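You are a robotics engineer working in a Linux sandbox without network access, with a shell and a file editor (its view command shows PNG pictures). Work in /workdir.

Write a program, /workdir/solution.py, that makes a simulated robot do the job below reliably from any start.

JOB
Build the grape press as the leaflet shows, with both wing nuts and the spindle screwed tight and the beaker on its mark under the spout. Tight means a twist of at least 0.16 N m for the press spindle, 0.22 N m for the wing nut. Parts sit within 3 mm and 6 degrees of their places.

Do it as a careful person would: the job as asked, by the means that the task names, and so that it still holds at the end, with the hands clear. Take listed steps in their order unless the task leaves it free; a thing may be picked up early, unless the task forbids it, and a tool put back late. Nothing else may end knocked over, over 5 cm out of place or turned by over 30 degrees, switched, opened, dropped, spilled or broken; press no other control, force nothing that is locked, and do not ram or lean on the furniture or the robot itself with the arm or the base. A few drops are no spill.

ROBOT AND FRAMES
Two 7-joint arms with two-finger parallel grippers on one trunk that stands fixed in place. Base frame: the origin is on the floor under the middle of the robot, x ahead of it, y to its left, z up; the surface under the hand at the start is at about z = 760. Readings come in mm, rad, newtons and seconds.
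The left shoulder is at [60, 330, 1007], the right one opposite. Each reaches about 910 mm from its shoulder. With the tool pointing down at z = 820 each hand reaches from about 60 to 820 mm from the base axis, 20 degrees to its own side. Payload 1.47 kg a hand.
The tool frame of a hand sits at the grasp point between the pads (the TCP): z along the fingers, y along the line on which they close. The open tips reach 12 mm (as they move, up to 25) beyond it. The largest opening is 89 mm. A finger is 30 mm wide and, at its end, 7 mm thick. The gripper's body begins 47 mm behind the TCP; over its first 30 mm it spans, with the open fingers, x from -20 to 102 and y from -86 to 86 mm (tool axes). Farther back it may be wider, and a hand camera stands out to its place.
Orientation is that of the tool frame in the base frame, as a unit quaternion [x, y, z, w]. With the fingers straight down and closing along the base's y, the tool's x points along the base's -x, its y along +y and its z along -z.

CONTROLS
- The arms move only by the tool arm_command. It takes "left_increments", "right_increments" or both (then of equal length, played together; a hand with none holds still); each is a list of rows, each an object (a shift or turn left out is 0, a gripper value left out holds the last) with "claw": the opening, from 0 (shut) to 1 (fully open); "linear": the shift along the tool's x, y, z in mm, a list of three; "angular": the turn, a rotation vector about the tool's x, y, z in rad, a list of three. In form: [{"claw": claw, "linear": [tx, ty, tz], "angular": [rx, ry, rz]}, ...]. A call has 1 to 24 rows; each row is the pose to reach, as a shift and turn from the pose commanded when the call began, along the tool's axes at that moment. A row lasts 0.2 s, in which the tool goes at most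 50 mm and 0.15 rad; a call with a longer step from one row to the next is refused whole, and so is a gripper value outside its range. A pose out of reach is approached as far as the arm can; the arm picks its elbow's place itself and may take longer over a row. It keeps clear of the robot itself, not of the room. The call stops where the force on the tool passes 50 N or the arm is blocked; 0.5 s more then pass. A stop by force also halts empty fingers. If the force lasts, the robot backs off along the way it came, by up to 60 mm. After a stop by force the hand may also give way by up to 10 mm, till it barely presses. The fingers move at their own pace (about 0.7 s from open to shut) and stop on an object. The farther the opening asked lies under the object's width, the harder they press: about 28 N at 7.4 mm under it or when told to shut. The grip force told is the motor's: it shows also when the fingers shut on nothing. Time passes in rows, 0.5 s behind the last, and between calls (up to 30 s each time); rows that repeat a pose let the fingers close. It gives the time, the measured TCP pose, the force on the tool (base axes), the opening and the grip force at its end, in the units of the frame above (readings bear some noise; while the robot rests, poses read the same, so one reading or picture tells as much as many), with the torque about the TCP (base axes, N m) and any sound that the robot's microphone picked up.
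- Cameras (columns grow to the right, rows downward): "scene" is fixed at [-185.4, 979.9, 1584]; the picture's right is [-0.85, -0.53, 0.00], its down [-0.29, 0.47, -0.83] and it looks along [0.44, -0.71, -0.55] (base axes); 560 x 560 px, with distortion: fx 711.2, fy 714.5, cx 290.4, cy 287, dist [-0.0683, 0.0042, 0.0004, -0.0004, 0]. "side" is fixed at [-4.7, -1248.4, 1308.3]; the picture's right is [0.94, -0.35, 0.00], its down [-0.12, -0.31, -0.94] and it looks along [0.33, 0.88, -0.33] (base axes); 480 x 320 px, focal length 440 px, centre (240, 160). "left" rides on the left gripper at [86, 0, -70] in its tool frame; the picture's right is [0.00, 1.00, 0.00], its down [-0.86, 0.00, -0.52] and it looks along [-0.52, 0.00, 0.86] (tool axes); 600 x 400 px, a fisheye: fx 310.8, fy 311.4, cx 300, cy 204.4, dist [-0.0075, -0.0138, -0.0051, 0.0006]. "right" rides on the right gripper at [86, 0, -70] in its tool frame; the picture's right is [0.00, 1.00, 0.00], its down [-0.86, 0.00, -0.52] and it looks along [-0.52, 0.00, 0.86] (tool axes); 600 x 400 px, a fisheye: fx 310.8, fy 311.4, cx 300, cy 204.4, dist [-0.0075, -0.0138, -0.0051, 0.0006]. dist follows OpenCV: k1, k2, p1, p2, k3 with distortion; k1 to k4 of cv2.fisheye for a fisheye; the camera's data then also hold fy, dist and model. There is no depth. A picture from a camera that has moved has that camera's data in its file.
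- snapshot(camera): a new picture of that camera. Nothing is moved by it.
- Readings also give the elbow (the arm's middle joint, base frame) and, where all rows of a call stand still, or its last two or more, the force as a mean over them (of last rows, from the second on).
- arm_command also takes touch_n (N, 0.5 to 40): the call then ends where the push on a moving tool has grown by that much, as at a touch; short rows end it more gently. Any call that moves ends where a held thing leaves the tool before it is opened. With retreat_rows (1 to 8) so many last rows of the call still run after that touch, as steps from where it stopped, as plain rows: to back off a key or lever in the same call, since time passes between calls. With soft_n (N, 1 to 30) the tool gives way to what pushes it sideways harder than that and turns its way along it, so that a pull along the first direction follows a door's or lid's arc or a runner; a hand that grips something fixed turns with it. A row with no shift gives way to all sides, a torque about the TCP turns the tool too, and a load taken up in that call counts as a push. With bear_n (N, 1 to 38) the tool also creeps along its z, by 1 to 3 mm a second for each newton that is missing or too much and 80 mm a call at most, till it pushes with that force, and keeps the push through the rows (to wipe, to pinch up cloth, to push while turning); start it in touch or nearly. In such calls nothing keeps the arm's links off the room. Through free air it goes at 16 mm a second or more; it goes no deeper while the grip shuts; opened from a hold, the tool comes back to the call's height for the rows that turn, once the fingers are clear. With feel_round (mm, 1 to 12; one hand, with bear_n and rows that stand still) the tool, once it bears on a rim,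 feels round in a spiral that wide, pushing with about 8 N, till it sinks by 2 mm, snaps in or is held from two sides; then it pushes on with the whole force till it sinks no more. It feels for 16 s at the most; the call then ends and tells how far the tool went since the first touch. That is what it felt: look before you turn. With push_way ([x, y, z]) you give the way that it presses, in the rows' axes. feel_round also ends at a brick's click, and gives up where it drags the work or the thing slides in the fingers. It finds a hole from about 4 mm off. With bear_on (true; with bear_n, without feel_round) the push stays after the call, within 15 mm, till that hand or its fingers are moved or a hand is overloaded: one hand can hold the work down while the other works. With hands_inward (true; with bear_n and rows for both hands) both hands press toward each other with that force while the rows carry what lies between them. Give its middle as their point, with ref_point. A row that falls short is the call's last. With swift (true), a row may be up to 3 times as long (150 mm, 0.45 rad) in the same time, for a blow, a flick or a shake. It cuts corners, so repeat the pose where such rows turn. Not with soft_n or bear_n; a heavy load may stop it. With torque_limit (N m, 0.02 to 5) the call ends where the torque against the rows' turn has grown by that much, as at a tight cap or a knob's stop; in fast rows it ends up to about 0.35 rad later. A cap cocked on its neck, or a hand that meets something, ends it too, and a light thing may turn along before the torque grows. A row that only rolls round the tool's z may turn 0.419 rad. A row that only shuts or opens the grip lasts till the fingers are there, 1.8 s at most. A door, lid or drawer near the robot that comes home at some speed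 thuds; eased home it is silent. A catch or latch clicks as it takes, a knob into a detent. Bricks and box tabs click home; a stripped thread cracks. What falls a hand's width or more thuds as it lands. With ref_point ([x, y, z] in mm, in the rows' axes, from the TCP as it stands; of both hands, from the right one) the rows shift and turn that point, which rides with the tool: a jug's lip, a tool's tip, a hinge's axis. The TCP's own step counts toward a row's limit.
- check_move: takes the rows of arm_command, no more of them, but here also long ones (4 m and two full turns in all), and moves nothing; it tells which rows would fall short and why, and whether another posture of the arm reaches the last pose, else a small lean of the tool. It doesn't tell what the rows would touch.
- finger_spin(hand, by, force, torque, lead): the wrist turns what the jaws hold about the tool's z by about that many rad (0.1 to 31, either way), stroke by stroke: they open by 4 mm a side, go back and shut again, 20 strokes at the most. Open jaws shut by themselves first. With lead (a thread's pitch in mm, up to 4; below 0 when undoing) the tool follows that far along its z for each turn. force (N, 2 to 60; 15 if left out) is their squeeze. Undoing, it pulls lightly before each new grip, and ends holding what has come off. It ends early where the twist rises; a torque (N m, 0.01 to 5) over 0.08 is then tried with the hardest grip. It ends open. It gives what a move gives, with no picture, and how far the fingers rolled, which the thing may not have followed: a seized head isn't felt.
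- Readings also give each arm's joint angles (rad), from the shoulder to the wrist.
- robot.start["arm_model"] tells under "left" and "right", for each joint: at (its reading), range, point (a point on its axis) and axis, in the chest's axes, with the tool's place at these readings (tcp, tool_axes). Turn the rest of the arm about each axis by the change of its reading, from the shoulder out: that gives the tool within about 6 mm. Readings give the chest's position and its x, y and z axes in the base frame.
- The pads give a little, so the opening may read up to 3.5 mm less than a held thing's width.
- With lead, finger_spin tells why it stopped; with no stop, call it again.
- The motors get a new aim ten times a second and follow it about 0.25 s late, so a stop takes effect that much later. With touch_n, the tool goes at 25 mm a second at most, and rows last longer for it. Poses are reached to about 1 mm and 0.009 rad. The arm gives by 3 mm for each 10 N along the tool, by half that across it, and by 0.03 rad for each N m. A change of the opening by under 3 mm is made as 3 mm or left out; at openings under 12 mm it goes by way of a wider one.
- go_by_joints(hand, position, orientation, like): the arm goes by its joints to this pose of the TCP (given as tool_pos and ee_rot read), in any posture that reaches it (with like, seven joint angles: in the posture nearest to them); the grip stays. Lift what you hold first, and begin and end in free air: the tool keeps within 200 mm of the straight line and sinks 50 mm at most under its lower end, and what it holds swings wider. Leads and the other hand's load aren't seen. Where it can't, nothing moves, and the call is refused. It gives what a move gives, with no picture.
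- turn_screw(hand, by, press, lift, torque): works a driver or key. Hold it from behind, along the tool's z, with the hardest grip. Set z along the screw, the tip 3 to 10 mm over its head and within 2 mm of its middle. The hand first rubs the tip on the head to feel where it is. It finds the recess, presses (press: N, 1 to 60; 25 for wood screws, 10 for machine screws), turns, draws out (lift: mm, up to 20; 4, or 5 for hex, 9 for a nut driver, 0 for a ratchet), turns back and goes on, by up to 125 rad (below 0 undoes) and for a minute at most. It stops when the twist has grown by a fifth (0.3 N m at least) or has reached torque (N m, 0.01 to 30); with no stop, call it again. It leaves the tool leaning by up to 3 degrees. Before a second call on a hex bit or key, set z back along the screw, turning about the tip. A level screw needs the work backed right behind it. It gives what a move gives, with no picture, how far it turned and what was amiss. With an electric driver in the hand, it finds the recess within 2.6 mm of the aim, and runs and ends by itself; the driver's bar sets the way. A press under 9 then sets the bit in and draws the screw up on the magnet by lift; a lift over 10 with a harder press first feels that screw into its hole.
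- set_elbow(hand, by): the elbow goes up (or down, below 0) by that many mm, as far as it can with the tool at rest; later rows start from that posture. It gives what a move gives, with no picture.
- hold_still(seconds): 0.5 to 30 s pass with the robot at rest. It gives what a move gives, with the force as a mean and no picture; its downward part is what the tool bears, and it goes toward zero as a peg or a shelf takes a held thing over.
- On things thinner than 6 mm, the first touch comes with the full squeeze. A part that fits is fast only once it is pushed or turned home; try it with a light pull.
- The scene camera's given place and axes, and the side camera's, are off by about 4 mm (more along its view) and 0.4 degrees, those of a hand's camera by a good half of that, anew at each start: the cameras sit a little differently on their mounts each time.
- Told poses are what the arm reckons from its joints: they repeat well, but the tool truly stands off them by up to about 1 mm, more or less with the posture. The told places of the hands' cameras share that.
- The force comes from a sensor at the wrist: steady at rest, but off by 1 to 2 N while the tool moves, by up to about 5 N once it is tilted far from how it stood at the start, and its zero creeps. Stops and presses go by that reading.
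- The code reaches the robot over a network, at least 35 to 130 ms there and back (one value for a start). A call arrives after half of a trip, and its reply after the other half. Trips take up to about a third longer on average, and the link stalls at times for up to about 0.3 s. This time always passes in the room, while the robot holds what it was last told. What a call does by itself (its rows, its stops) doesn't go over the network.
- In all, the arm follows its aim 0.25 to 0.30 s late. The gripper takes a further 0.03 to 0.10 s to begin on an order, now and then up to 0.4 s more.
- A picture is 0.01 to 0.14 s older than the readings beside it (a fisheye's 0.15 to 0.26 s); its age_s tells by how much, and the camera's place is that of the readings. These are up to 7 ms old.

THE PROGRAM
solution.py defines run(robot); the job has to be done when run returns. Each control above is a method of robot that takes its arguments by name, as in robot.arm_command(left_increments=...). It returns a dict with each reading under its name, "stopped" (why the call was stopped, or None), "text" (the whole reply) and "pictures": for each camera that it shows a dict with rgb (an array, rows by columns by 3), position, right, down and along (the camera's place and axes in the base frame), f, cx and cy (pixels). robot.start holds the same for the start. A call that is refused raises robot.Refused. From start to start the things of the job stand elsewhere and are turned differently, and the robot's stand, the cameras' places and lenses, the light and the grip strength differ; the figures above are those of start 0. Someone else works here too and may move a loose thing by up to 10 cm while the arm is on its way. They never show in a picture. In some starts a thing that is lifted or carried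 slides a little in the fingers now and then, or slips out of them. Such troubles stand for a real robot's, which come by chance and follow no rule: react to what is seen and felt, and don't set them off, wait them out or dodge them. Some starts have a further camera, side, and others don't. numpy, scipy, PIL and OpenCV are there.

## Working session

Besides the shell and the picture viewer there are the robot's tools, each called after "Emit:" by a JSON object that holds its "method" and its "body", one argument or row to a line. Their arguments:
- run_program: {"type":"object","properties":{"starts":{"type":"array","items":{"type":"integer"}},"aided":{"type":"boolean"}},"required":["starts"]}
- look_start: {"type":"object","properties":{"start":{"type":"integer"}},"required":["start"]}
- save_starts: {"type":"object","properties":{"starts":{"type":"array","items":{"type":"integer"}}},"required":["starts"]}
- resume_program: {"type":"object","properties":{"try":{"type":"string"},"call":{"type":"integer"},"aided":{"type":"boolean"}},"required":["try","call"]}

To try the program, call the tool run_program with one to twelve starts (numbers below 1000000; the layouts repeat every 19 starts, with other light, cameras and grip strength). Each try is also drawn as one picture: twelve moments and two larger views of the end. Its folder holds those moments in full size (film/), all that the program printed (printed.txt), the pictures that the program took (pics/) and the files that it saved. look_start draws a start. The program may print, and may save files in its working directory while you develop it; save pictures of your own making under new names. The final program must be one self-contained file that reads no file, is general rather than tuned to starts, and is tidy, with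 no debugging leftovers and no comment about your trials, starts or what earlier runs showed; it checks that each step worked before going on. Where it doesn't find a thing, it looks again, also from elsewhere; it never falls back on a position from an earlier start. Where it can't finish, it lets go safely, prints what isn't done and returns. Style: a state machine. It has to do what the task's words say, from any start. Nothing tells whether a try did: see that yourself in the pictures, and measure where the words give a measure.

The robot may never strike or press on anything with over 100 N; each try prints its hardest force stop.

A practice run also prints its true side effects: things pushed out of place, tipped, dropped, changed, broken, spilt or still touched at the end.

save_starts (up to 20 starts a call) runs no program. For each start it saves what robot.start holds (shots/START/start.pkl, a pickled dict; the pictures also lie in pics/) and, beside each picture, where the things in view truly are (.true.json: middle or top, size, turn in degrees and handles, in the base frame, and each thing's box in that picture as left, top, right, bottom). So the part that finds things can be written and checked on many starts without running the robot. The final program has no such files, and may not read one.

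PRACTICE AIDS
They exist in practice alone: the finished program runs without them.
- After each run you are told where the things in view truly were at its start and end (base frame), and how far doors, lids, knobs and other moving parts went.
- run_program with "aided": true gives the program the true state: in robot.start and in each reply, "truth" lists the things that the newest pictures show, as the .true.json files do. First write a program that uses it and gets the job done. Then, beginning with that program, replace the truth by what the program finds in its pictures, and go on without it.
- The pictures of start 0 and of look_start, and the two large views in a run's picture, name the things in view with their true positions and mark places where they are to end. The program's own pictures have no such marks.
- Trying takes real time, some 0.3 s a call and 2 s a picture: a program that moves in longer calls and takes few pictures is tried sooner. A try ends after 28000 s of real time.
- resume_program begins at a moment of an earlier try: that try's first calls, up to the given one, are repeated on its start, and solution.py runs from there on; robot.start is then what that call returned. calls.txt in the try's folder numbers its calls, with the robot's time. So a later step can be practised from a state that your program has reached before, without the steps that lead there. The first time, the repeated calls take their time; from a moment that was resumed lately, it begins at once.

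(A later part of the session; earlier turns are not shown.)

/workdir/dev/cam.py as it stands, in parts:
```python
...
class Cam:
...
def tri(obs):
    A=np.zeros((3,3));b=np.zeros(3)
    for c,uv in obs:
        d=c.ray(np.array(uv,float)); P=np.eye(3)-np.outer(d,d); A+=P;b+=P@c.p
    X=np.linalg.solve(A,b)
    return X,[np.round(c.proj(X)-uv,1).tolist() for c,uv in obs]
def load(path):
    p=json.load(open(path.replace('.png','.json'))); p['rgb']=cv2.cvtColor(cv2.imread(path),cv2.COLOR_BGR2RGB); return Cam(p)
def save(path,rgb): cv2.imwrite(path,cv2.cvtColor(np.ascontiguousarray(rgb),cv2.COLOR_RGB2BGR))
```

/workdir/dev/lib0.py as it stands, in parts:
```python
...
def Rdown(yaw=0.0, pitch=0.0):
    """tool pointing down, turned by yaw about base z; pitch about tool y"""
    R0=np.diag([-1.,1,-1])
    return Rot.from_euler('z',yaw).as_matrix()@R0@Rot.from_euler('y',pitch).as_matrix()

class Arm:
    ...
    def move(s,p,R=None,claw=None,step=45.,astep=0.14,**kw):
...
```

View /workdir/pics/a.png

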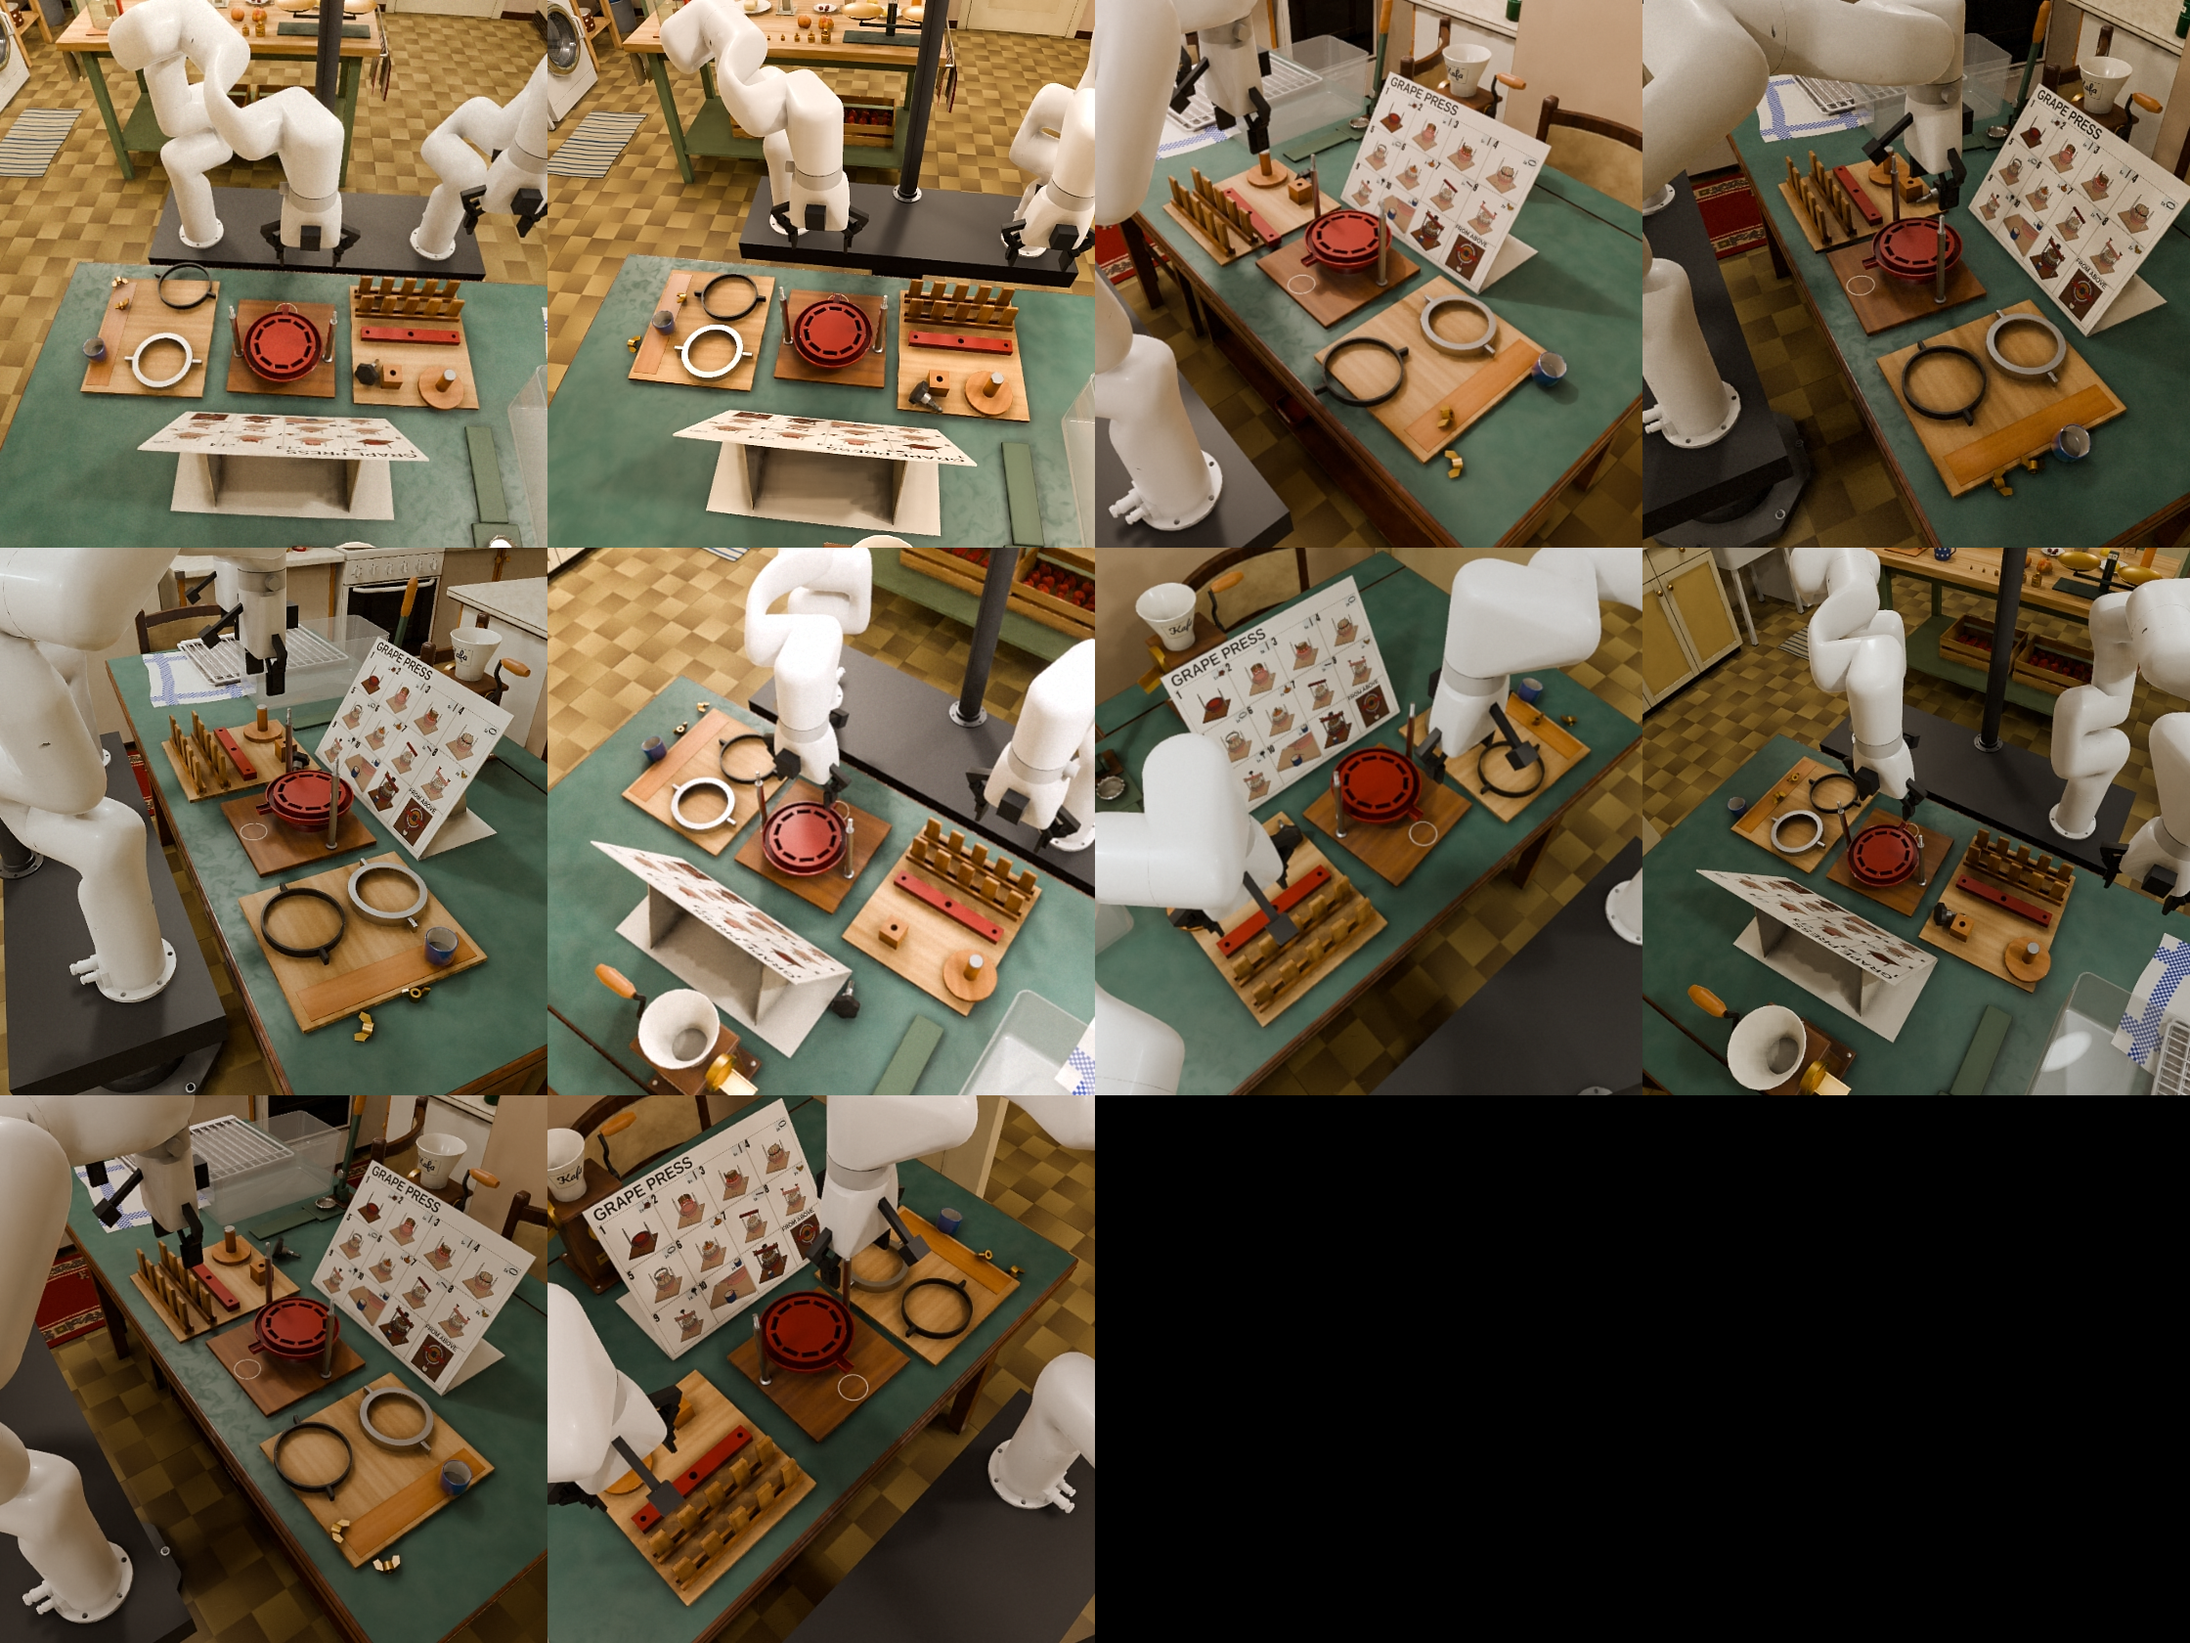

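```bash
cd /workdir; cat > dev/e2.py <<'E'
def run(robot):
    R=Arm(robot,'right'); L=Arm(robot,'left')
    out=[]
    def snap(a,tag):
        rep=robot.snapshot(camera=a.h)
        out.append((tag,rep['pictures'][a.h],a.p.copy(),a.R.copy()))
        print(tag,a.p,np.round(rep[a.h+'_joint angles'],2))
    def camat(a,c,Rm): return a.move(np.array(c)-Rm@np.array([86,0,-70.]),Rm)
    o=np.array([589,77,760.]); ex=(np.array([574,-343,760.])-o); ey=np.array([740,73,1022.])-o
    n=np.array([-0.866,0.03,0.5]); Rm=Rdown(0,-0.5)
    R.move([480,-100,1120],Rm)
    for v,us in ((0.75,(0.37,0.62,0.87)),(0.46,(0.87,0.62,0.37,0.13))):
        for u in us:
            camat(R,o+ex*u+ey*v+n*155,Rm); snap(R,f'leaf{u}_{v}')
    camat(R,o+ex*0.75+ey*0.46+n*155,Rm)
    for u in (0.87,0.66):
        camat(R,o+ex*u+ey*0.2+n*165,Rm); snap(R,f'leaf{u}_0.2')
    R.move(R.p+[0,0,200],Rm)
    R.move([450,-30,1080],Rdown(0,0))
    # press, from several sides
    for tag,c,yaw,pitch in (('p0',(330,-25,1090),0,0),('p1',(420,-25,1080),0,0.5),('p2',(260,-25,1000),0,-0.3),('p3',(200,-25,900),0,-0.5)):
        camat(R,c,Rdown(yaw,pitch)); snap(R,tag)
    R.move([350,-30,1080],Rdown(0,0))
    R.move([400,-300,1080],Rdown(0,0))
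    for tag,c,yaw,pitch in (('p4',(420,-300,1000),1.57,-0.3),('p5',(420,-320,900),1.57,-0.5),('r0',(325,-272,960),0,0.5),('r1',(481,-272,960),0,0.5),('r2',(380,-272,880),0,0),('r3',(220,-272,880),0,0),
        ('n0',(400,-450,930),0,0.5),('n1',(330,-450,880),0,0),('n2',(400,-520,880),1.57,0),('n3',(400,-390,880),-1.57,0)):
        camat(R,c,Rdown(yaw,pitch)); snap(R,tag)
    R.move([400,-400,1050],Rdown(0,0))
    for tag,c,yaw,pitch in (('s0',(530,200,980),0,0.5),('s1',(450,200,910),0,0),('s2',(540,280,930),-1.57,0),('s3',(393,270,1000),0,0.5),('s4',(305,270,1020),0,0.5),('s5',(305,420,960),-1.57,0)):
        camat(L,c,Rdown(yaw,pitch)); snap(L,tag)
    pickle.dump(out,open('e.pkl','wb'))
E
cat dev/lib0.py dev/e2.py > solution.py
```

```text
(no output)
```

Emit:
{"method": "run_program", "body": {
  "starts": [0]
}}

```text
start 0: the program crashed; ended at 4 s after 3 calls; force stops 0; side effects: none; picture: runs/003_start0/film.png
truly, at the start (base frame, mm): grape press base middle [384.0, -22.0, 862.0], turned -97.0 degrees; oak stave middle [278.0, 374.0, 808.0], turned -90.0 degrees; oak stave middle [278.0, 322.0, 808.0], turned -90.0 degrees; oak stave middle [278.0, 270.0, 808.0], turned -90.0 degrees; oak stave middle [278.0, 218.0, 808.0], turned -90.0 degrees; oak stave middle [278.0, 166.0, 808.0], turned -90.0 degrees; oak stave middle [333.0, 374.0, 808.0], turned -90.0 degrees; oak stave middle [333.0, 322.0, 808.0], turned -90.0 degrees; oak stave middle [333.0, 270.0, 808.0], turned -90.0 degrees; oak stave middle [333.0, 218.0, 808.0], turned -90.0 degrees; oak stave middle [333.0, 166.0, 808.0], turned -90.0 degrees; pressing plunger middle [493.0, 340.0, 808.0], turned -90.0 degrees; press yoke middle [393.0, 270.0, 779.0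], turned -90.0 degrees; lower hoop middle [325.0, -272.0, 778.0], turned -90.0 degrees; top ring middle [481.0, -272.0, 779.0], turned -90.0 degrees; juice beaker middle [488.0, -411.0, 790.0], turned -90.0 degrees
truly, at the end (base frame, mm): grape press base middle [384.0, -22.0, 862.0], turned -97.0 degrees; oak stave middle [278.0, 374.0, 808.0], turned -90.0 degrees; oak stave middle [278.0, 322.0, 808.0], turned -90.0 degrees; oak stave middle [278.0, 270.0, 808.0], turned -90.0 degrees; oak stave middle [278.0, 218.0, 808.0], turned -90.0 degrees; oak stave middle [278.0, 166.0, 808.0], turned -90.0 degrees; oak stave middle [333.0, 374.0, 808.0], turned -90.0 degrees; oak stave middle [333.0, 322.0, 808.0], turned -90.0 degrees; oak stave middle [333.0, 270.0, 808.0], turned -90.0 degrees; oak stave middle [333.0, 218.0, 808.0], turned -90.0 degrees; oak stave middle [333.0, 166.0, 808.0], turned -90.0 degrees; pressing plunger middle [493.0, 340.0, 808.0], turned -90.0 degrees; press yoke middle [393.0, 270.0, 779.0], turned -90.0 degrees; lower hoop middle [325.0, -272.0, 778.0], turned -90.0 degrees; top ring middle [481.0, -272.0, 779.0], turned -90.0 degrees; juice beaker middle [488.0, -411.0, 790.0], turned -90.0 degrees
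Traceback (most recent call last):
  File "solution.py", line 43, in run
    camat(R,o+ex*u+ey*v+n*155,Rm); snap(R,f'leaf{u}_{v}')
                                   ~~~~^^^^^^^^^^^^^^^^^^
  File "solution.py", line 36, in snap
    print(tag,a.p,np.round(rep[a.h+'_joint angles'],2))
                           ~~~^^^^^^^^^^^^^^^^^^^^^
KeyError: 'right_joint angles'
```

```bash
cd /workdir; sed -i "s/np.round(rep\[a.h+'_joint angles'\],2))/np.round(a.rep[a.h+'_joint angles'],2),a.rep['stopped'])/" dev/e2.py; cat dev/lib0.py dev/e2.py > solution.py
```

```text
(no output)
```

Emit:
{"method": "run_program", "body": {
  "starts": [0],
  "aided": true
}}

```text
start 0: the program ran to its end; ended at 76 s after 65 calls; force stops 0; side effects: none; picture: runs/004_start0/film.png
truly, at the start (base frame, mm): grape press base middle [384.0, -22.0, 862.0], turned -97.0 degrees; oak stave middle [278.0, 374.0, 808.0], turned -90.0 degrees; oak stave middle [278.0, 322.0, 808.0], turned -90.0 degrees; oak stave middle [278.0, 270.0, 808.0], turned -90.0 degrees; oak stave middle [278.0, 218.0, 808.0], turned -90.0 degrees; oak stave middle [278.0, 166.0, 808.0], turned -90.0 degrees; oak stave middle [333.0, 374.0, 808.0], turned -90.0 degrees; oak stave middle [333.0, 322.0, 808.0], turned -90.0 degrees; oak stave middle [333.0, 270.0, 808.0], turned -90.0 degrees; oak stave middle [333.0, 218.0, 808.0], turned -90.0 degrees; oak stave middle [333.0, 166.0, 808.0], turned -90.0 degrees; pressing plunger middle [493.0, 340.0, 808.0], turned -90.0 degrees; press yoke middle [393.0, 270.0, 779.0], turned -90.0 degrees; lower hoop middle [325.0, -272.0, 778.0], turned -90.0 degrees; top ring middle [481.0, -272.0, 779.0], turned -90.0 degrees; juice beaker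 middle [488.0, -411.0, 790.0], turned -90.0 degrees
truly, at the end (base frame, mm): grape press base middle [384.0, -22.0, 862.0], turned -97.0 degrees; oak stave middle [278.0, 374.0, 808.0], turned -90.0 degrees; oak stave middle [278.0, 322.0, 808.0], turned -90.0 degrees; oak stave middle [278.0, 270.0, 808.0], turned -90.0 degrees; oak stave middle [278.0, 218.0, 808.0], turned -90.0 degrees; oak stave middle [278.0, 166.0, 808.0], turned -90.0 degrees; oak stave middle [333.0, 374.0, 808.0], turned -90.0 degrees; oak stave middle [333.0, 322.0, 808.0], turned -90.0 degrees; oak stave middle [333.0, 270.0, 808.0], turned -90.0 degrees; oak stave middle [333.0, 218.0, 808.0], turned -90.0 degrees; oak stave middle [333.0, 166.0, 808.0], turned -90.0 degrees; pressing plunger middle [493.0, 340.0, 808.0], turned -90.0 degrees; press yoke middle [393.0, 270.0, 779.0], turned -90.0 degrees; lower hoop middle [325.0, -272.0, 778.0], turned -90.0 degrees; top ring middle [481.0, -272.0, 779.0], turned -90.0 degrees; juice beaker middle [488.0, -411.0, 790.0], turned -90.0 degrees
leaf0.37_0.75 [ 672.   -76.7 1014.9] [ 0.45  0.32 -0.01  1.66 -0.31  0.73 -2.51] None
leaf0.62_0.75 [ 667.8 -181.4 1012.1] [ 0.29  0.18 -0.02  1.87 -0.21  0.62 -2.73] None
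leaf0.87_0.75 [ 663.8 -287.6 1014. ] [ 0.13  0.1  -0.06  1.97 -0.05  0.56 -3.03] None
leaf0.87_0.46 [ 620.2 -284.8  937.8] [ 0.14  0.08 -0.06  2.25 -0.13  0.32 -2.94] None
leaf0.62_0.46 [ 624.4 -180.6  938.1] [ 0.28  0.15 -0.01  2.14 -0.33  0.4  -2.59] None
leaf0.37_0.46 [627.6 -76.5 937.8] [ 0.5   0.27 -0.04  1.95 -0.42  0.51 -2.35] None
leaf0.13_0.46 [630.   23.9 937.7] [ 0.62  0.45 -0.01  1.68 -0.47  0.65 -2.2 ] None
leaf0.87_0.2 [ 571.6 -283.6  874.6] [ 0.14  0.07 -0.08  2.47 -0.29  0.1  -2.79] None
leaf0.66_0.2 [ 575.9 -197.1  875.1] [ 0.31  0.13 -0.09  2.36 -0.54  0.2  -2.4 ] None
p0 [ 416.8  -26.8 1020.7] [ 0.5  -0.03  0.2   1.92  0.01  1.25 -2.44] None
p1 [461.8 -24.3 976.8] [ 0.47  0.49  0.08  1.35  0.22  1.73 -2.61] None
p2 [361.8 -24.7 959.3] [ 0.63 -0.26  0.24  2.4  -0.23  0.81 -2.13] None
p3 [309.1 -25.6 879.7] [ 0.56 -0.27  0.48  2.67 -0.61  0.54 -1.6 ] None
p4 [ 415.2 -214.2  980.2] [ 2.31 -2.02 -0.7   2.28 -1.34  2.26 -3.06] None
p5 [ 414.6 -213.5  979.1] [ 2.31 -2.02 -0.7   2.29 -1.34  2.26 -3.06] None
r0 [ 367.6 -273.4  858.1] [ 1.97 -1.68 -1.3   2.18 -1.03  2.08 -1.94] None
r1 [ 522.8 -271.6  857.1] [ 2.35 -1.55 -1.36  1.54 -1.17  2.13 -2.24] None
r2 [ 465.8 -272.1  810. ] [ 1.88 -1.69 -1.39  2.33 -1.53  1.78 -2.07] None
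r3 [ 305.8 -271.   810.5] [ 1.48 -1.7  -1.35  2.86 -1.4   1.75 -1.94] None
n0 [ 443.3 -450.1  826.7] [ 1.8  -1.51 -1.45  1.87 -1.18  2.1  -2.51] None
n1 [ 415.2 -449.9  809.9] [ 1.32 -1.7  -1.39  2.45 -1.52  1.79 -2.52] None
n2 [ 410.4 -444.2  809.4] [ 1.33 -1.79 -1.36  2.48 -1.55  1.87 -3.06] None
n3 [ 399.8 -477.1  809.9] [ 1.2  -1.58 -1.42  2.47 -1.46  1.68 -1.03] None
s0 [572.6 200.5 878.2] [-2.42 -0.91  2.25  1.22  0.62  1.81  3.01] None
s1 [535.8 199.5 838.9] [-1.76 -0.63  1.92  2.08  0.74  0.96  2.89] None
s2 [540.2 193.5 860.5] [-1.93 -0.4   2.15  2.06  0.43  0.89  1.55] None
s3 [434.4 269.3 897.5] [-1.86 -0.6   1.79  1.97  0.49  1.6   2.84] None
s4 [346.9 271.2 917.1] [-1.34 -0.66  1.31  2.27  0.51  1.63  2.76] None
s5 [305.2 334.1 890.1] [-0.59 -0.86  0.58  2.86  0.48  1.1   1.16] None
```

```bash
cd /workdir; python3 -c "
import sys; sys.path.insert(0,'dev')
from cam import *
o=pickle.load(open('runs/004_start0/e.pkl','rb'))
ims=[x[1]['rgb'] for x in o]
L=[cv2.resize(x[::-1,::-1][90:330,160:440],None,fx=2.2,fy=2.2,interpolation=cv2.INTER_CUBIC) for x in ims[:9]]
save('pics/a.png',np.vstack([np.hstack(L[i:i+3]) for i in (0,3,6)]))
save('pics/b.png',np.vstack([np.hstack(ims[i:i+3]) for i in (9,12,15)]))
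ims+=[ims[0]*0]
save('pics/c.png',np.vstack([np.hstack(ims[i:i+3]) for i in (18,21,24,27)]))
"
```

```text
(no output)
```

View /workdir/pics/a.png

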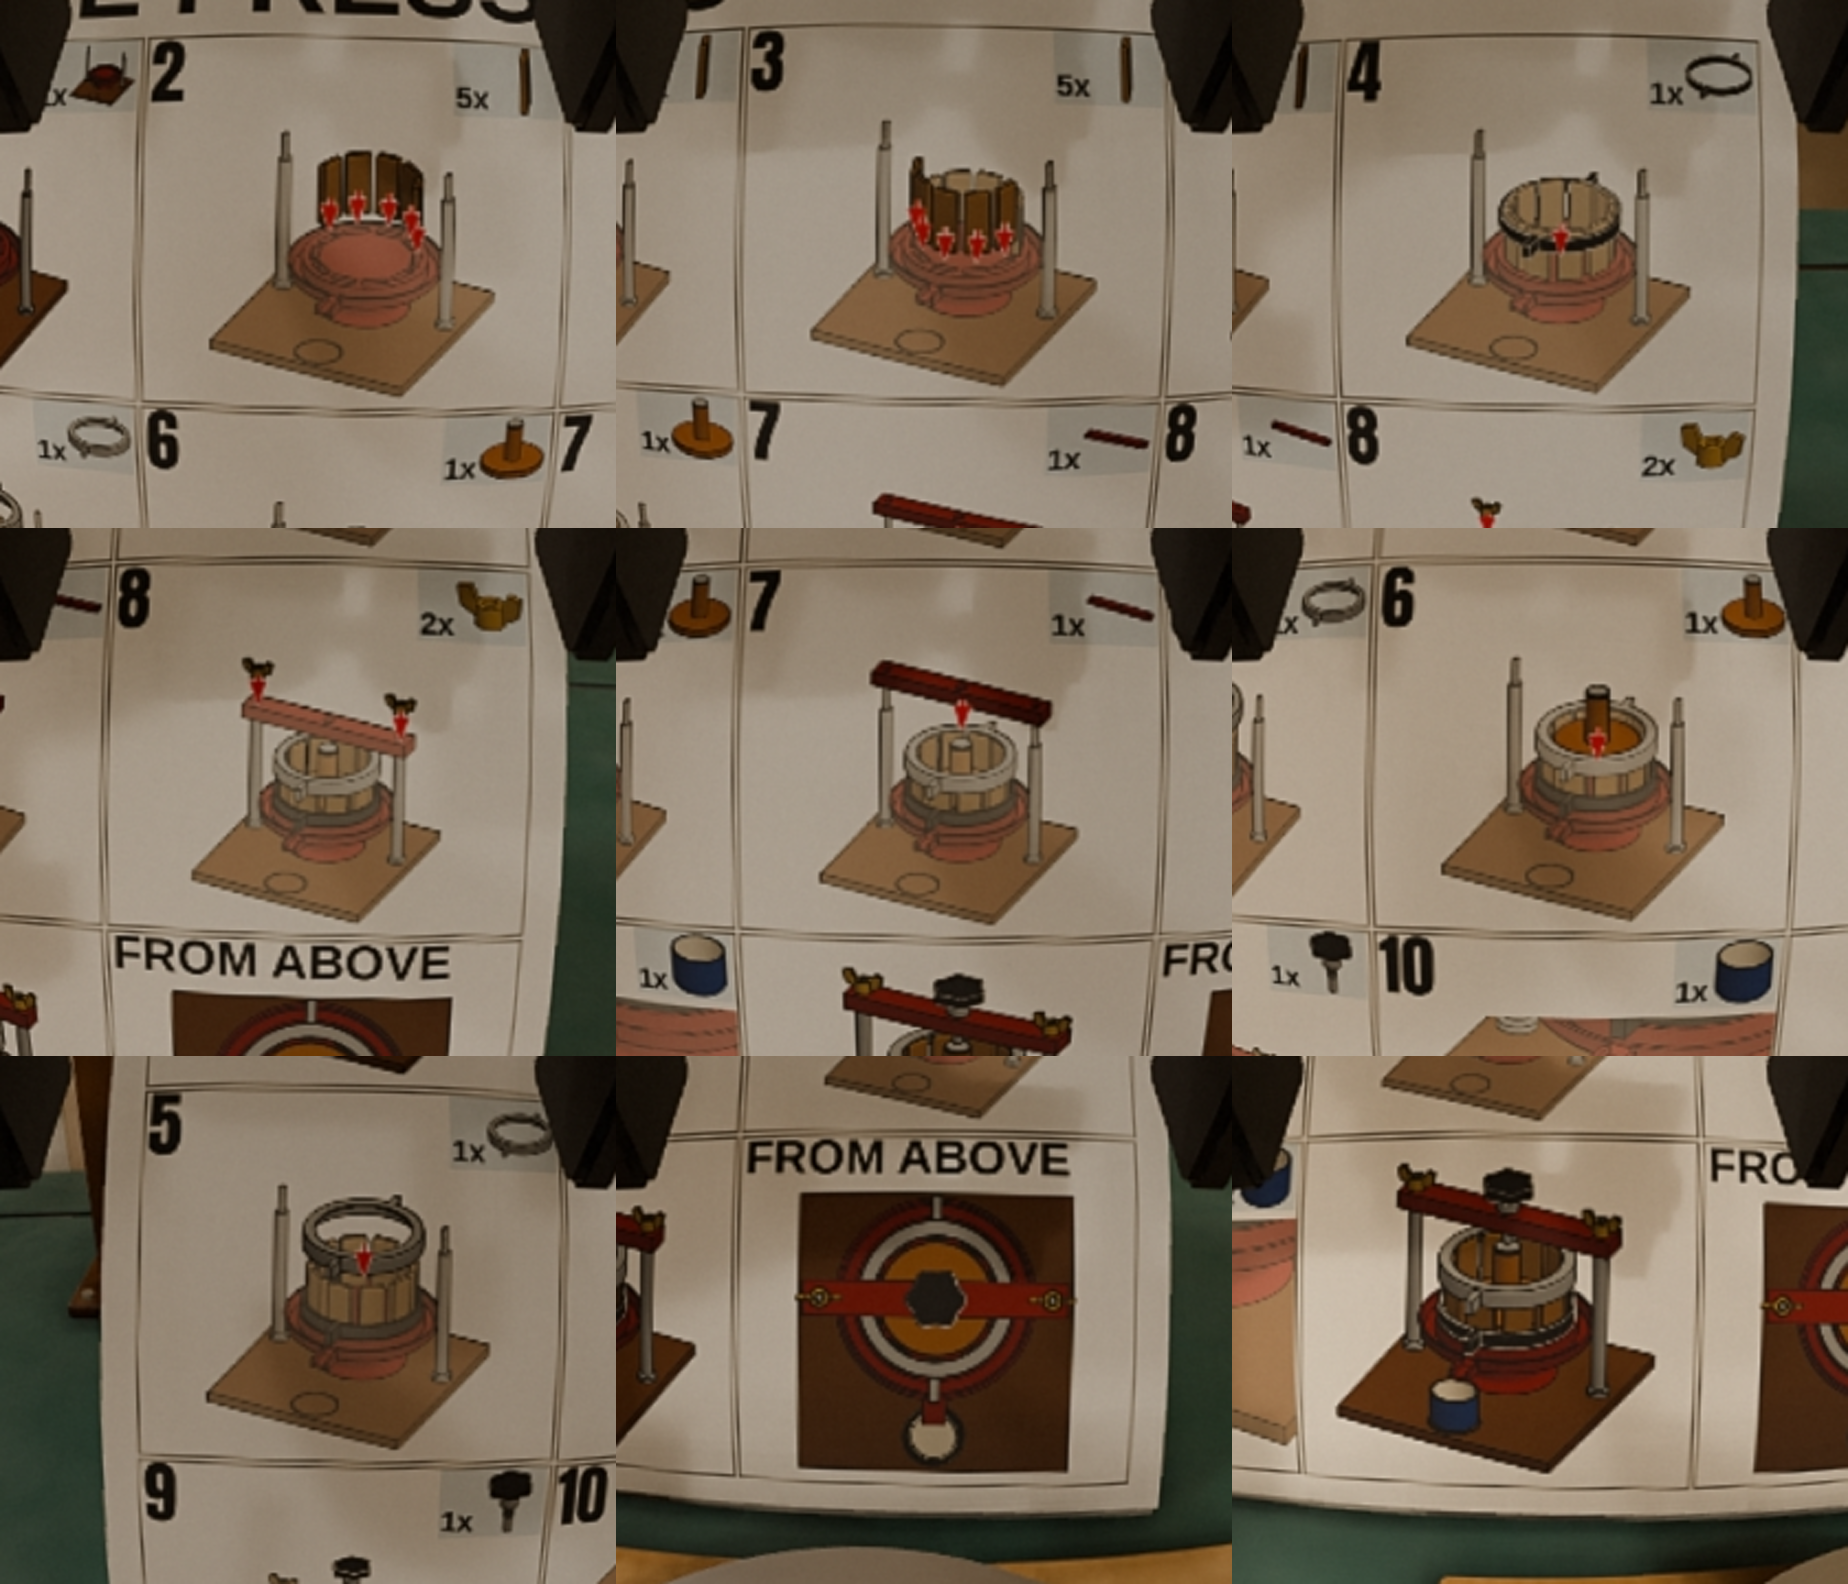

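View /workdir/pics/b.png

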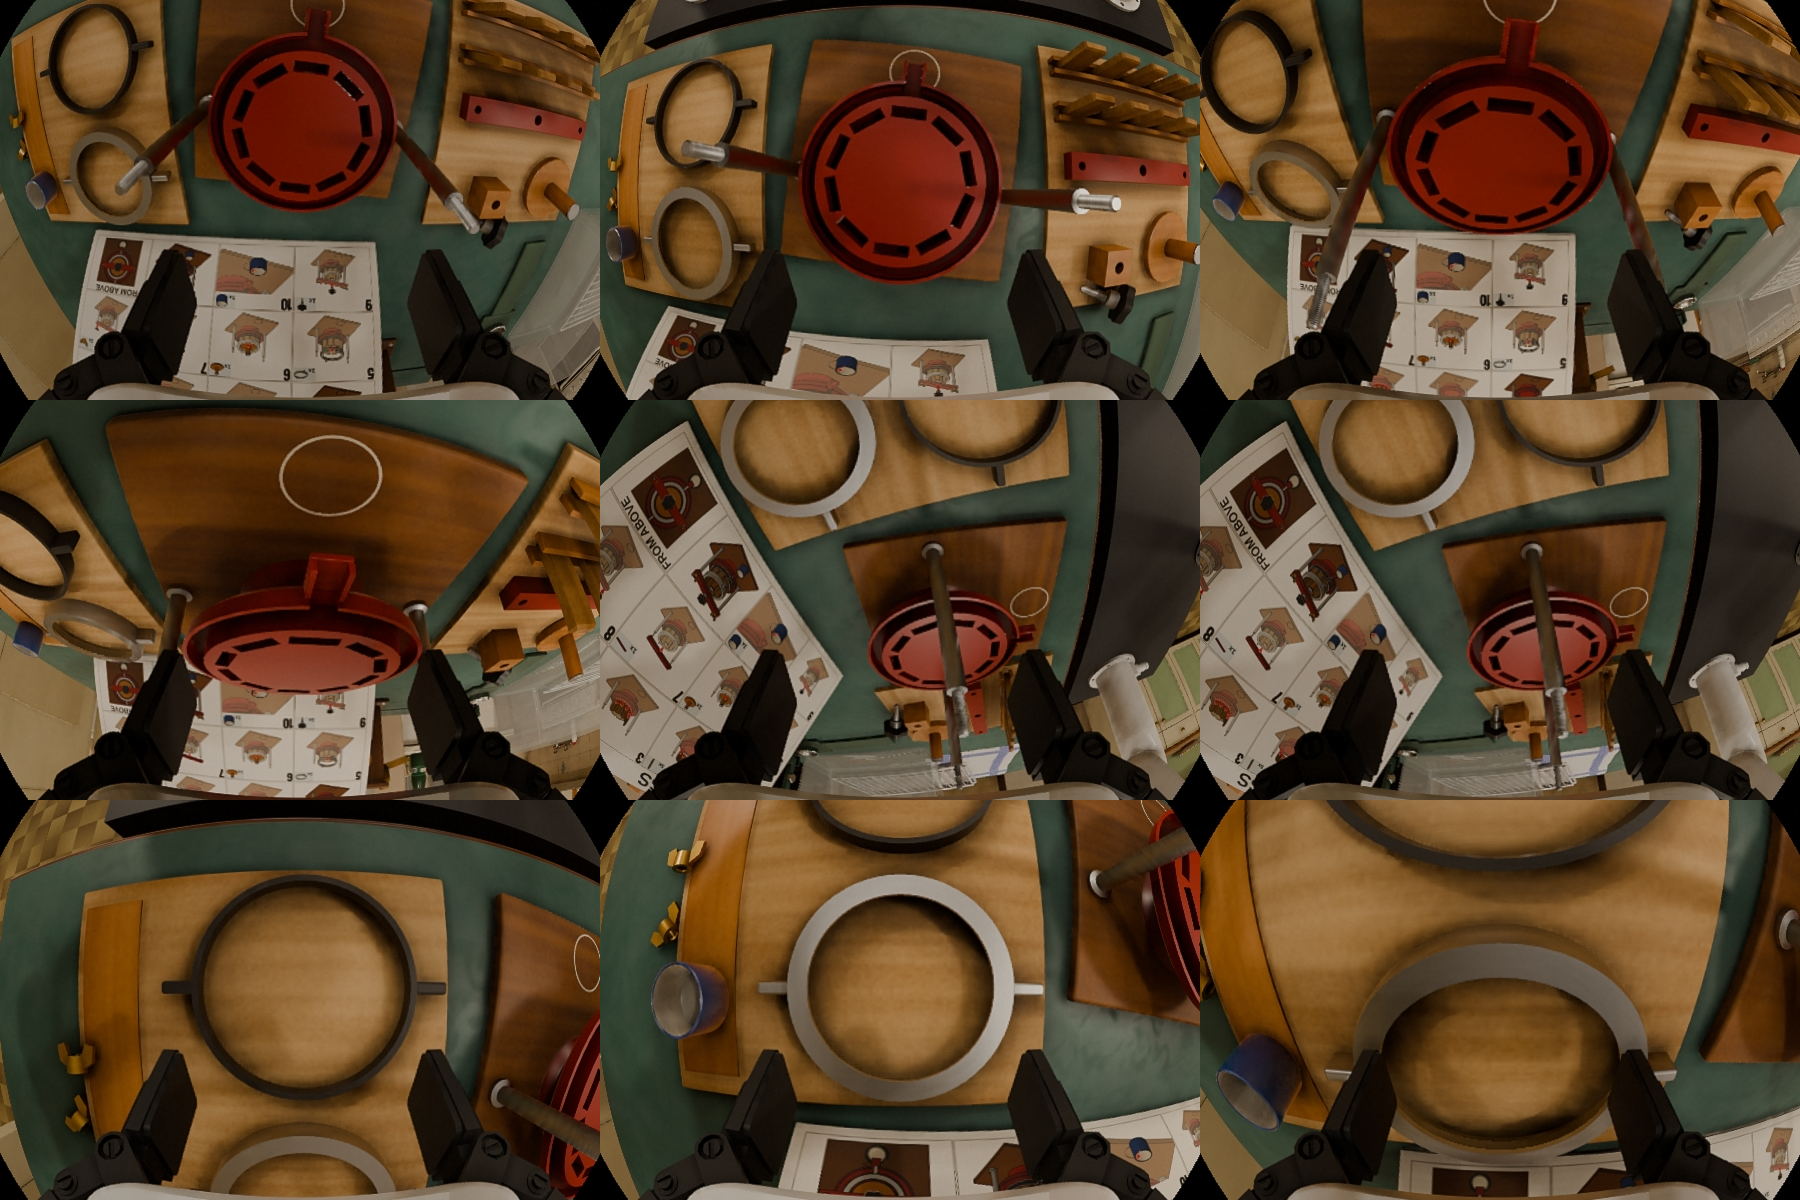

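View /workdir/pics/c.png

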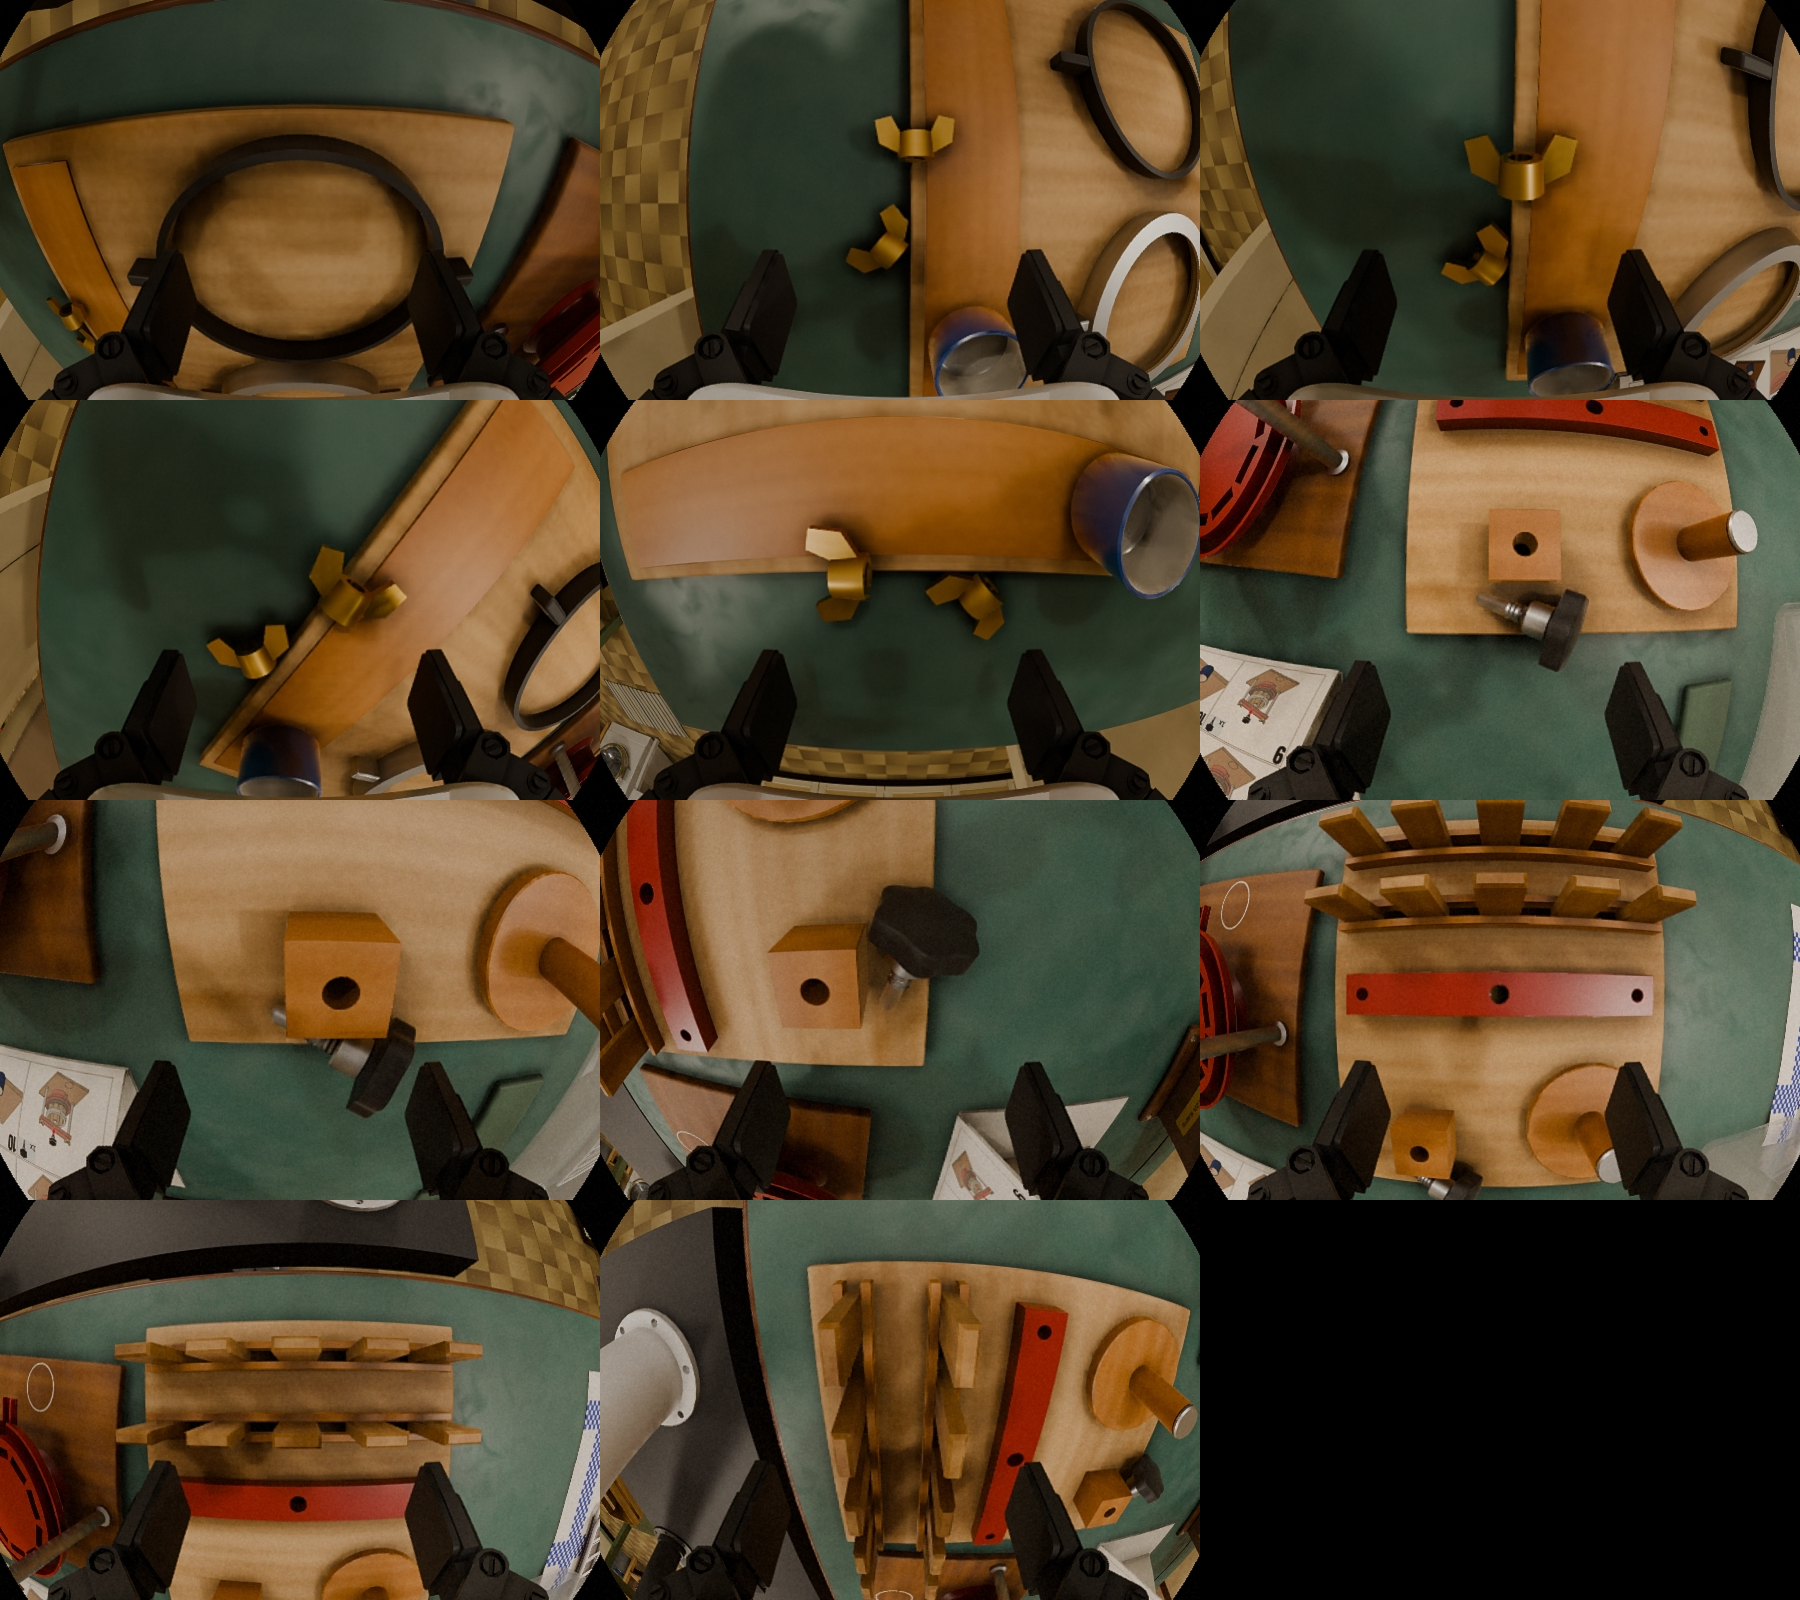

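```bash
cd /workdir; cat > dev/m1.py <<'E'
import sys; sys.path.insert(0,'dev')
from cam import *
o=pickle.load(open('runs/004_start0/e.pkl','rb'))
C={x[0]:Cam(x[1]) for x in o}
def t(name,*obs):
    X,r=tri([(C[k],(u%600,v%400)) for k,u,v in obs]); print(name,np.round(X,1),r)
t('rodL top',('p0',473,228),('p1',1117,203))
t('rodL shoulder',('p0',456,202),('p1',1081,201))
t('rodR top',('p0',122,187),('p1',688,148),('p2',1314,322))
t('rodR sh',('p0',141,165),('p1',724,155),('p4',957,693))
t('mark',('p1',915,73),('p3',330,476),('p4',1029,602),('r0',588,963))
t('slot0',('p0',311,66),('p1',907,107),('p2',1506,104),('p3',318,639))
t('slot5',('p0',294,178),('p1',891,248),('p2',1493,220))
t('spout tip',('p0',318,10),('p1',916,63),('p2',1523,21),('p3',332,557))
t('board c',('p1',813,41),('p3',108,424),('p4',1066,519),('r0',498,894))
t('board c',('p1',1022,66),('p3',526,479))
t('board c',('p1',783,254),('p0',195,178),('p4',844,544),('r2',1702,1059))
t('block hole',('s0',1525,544),('s1',341,992),('s2',815,991))
t('block c',('s0',1489,509),('s1',285,942),('s2',861,951))
t('block c',('s0',1561,581),('s1',388,1037),('s2',780,1027))
t('plunger top',('s0',1742,531),('s5',1184,1420))
t('yoke hole',('s3',1362,994),('s2',685,1035),('s5',991,1536))
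t('yoke hole',('s3',1500,994),('s2',646,893),('s5',1017,1460))
t('yoke hole',('s3',1637,995),('s0',1703,430),('s5',1044,1332))
t('stave top',('s3',1500,878),('s4',297,1443))
t('ring tab',('r1',1042,989),('r2',1675,1074))
t('ring tab',('r1',759,988),('r2',1326,1073))
t('hoop tab',('r0',162,988),('r3',128,276))
t('hoop tab',('r0',446,988),('r3',472,276))
t('wing',('n0',876,121),('n1',1465,141),('n2',322,545),('n3',849,621))
t('wing',('n0',955,120),('n1',1577,139),('n2',393,584),('n3',834,530))
E
python3 dev/m1.py
```

```text
rodL top [423.6  74.5 963. ] [[1.3, 0.6], [-1.7, -0.2]]
rodL shoulder [423.9  75.3 932. ] [[-1.1, -0.4], [1.4, 0.1]]
rodR top [ 398.8 -122.3  959.2] [[0.1, -0.2], [1.5, 0.7], [-1.4, 0.7]]
rodR sh [ 399.  -122.2  930. ] [[3.1, -0.2], [-3.4, -0.0], [0.4, -0.3]]
mark [294.5  -8.6 768.8] [[-0.4, -0.8], [1.1, 0.2], [0.4, 0.7], [-1.2, 1.1]]
slot0 [353.5 -17.4 833.6] [[-0.5, -1.8], [0.9, 2.4], [3.9, -1.9], [-5.0, 2.6]]
slot5 [461.5 -30.5 835.9] [[0.8, 5.4], [0.3, -4.1], [-1.3, -2.5]]
spout tip [305.3 -10.1 815.4] [[0.8, -0.9], [-0.7, 1.4], [-0.4, -1.4], [0.5, 1.9]]
board c [ 249.3 -122.   766. ] [[0.1, 0.0], [-2.8, -2.2], [-0.4, 0.7], [0.3, 1.6]]
board c [278.8 111.2 768. ] [[-1.4, 0.7], [2.7, 0.5]]
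board c [ 486.8 -152.3  764.4] [[-1.2, -0.5], [0.6, -2.2], [-2.2, 2.8], [-1.6, -0.7]]
block hole [504.1 213.2 812.3] [[-0.1, -3.0], [0.6, 0.7], [3.3, -0.2]]
block c [498.  198.2 767.7] [[9.0, 33.5], [15.1, -6.3], [-32.9, 26.1]]
block c [510.3 223.8 846.5] [[-6.0, -38.2], [1.3, 33.9], [29.8, -15.2]]
plunger top [495.1 338.3 844.7] [[-0.7, -0.6], [0.6, -0.2]]
yoke hole [394.4 169.6 792. ] [[-0.6, -1.1], [0.2, -0.4], [0.7, -0.1]]
yoke hole [394.9 268.5 791.7] [[-1.3, -1.0], [0.0, -1.2], [0.8, -0.1]]
yoke hole [394.7 368.5 789.1] [[-1.0, -1.3], [-0.1, -0.2], [2.0, -1.0]]
stave top [335.6 268.4 848.2] [[-1.4, -0.0], [1.3, 0.0]]
ring tab [ 478.4 -184.2  783.2] [[0.3, -0.1], [-0.4, 0.0]]
ring tab [ 478.8 -358.7  781.8] [[-0.2, -0.1], [0.2, 0.0]]
hoop tab [ 322.5 -358.8  780.9] [[0.1, 0.0], [-0.2, -0.0]]
hoop tab [ 321.7 -182.2  781.8] [[-0.6, 0.2], [0.8, 0.0]]
wing [ 368.5 -462.3  772.3] [[-1.6, 8.9], [0.4, 3.9], [-7.2, 3.8], [-20.0, -4.2]]
wing [ 366.9 -422.6  768.6] [[-5.0, 8.9], [-7.0, 0.1], [2.1, 7.2], [-17.8, -6.5]]
```

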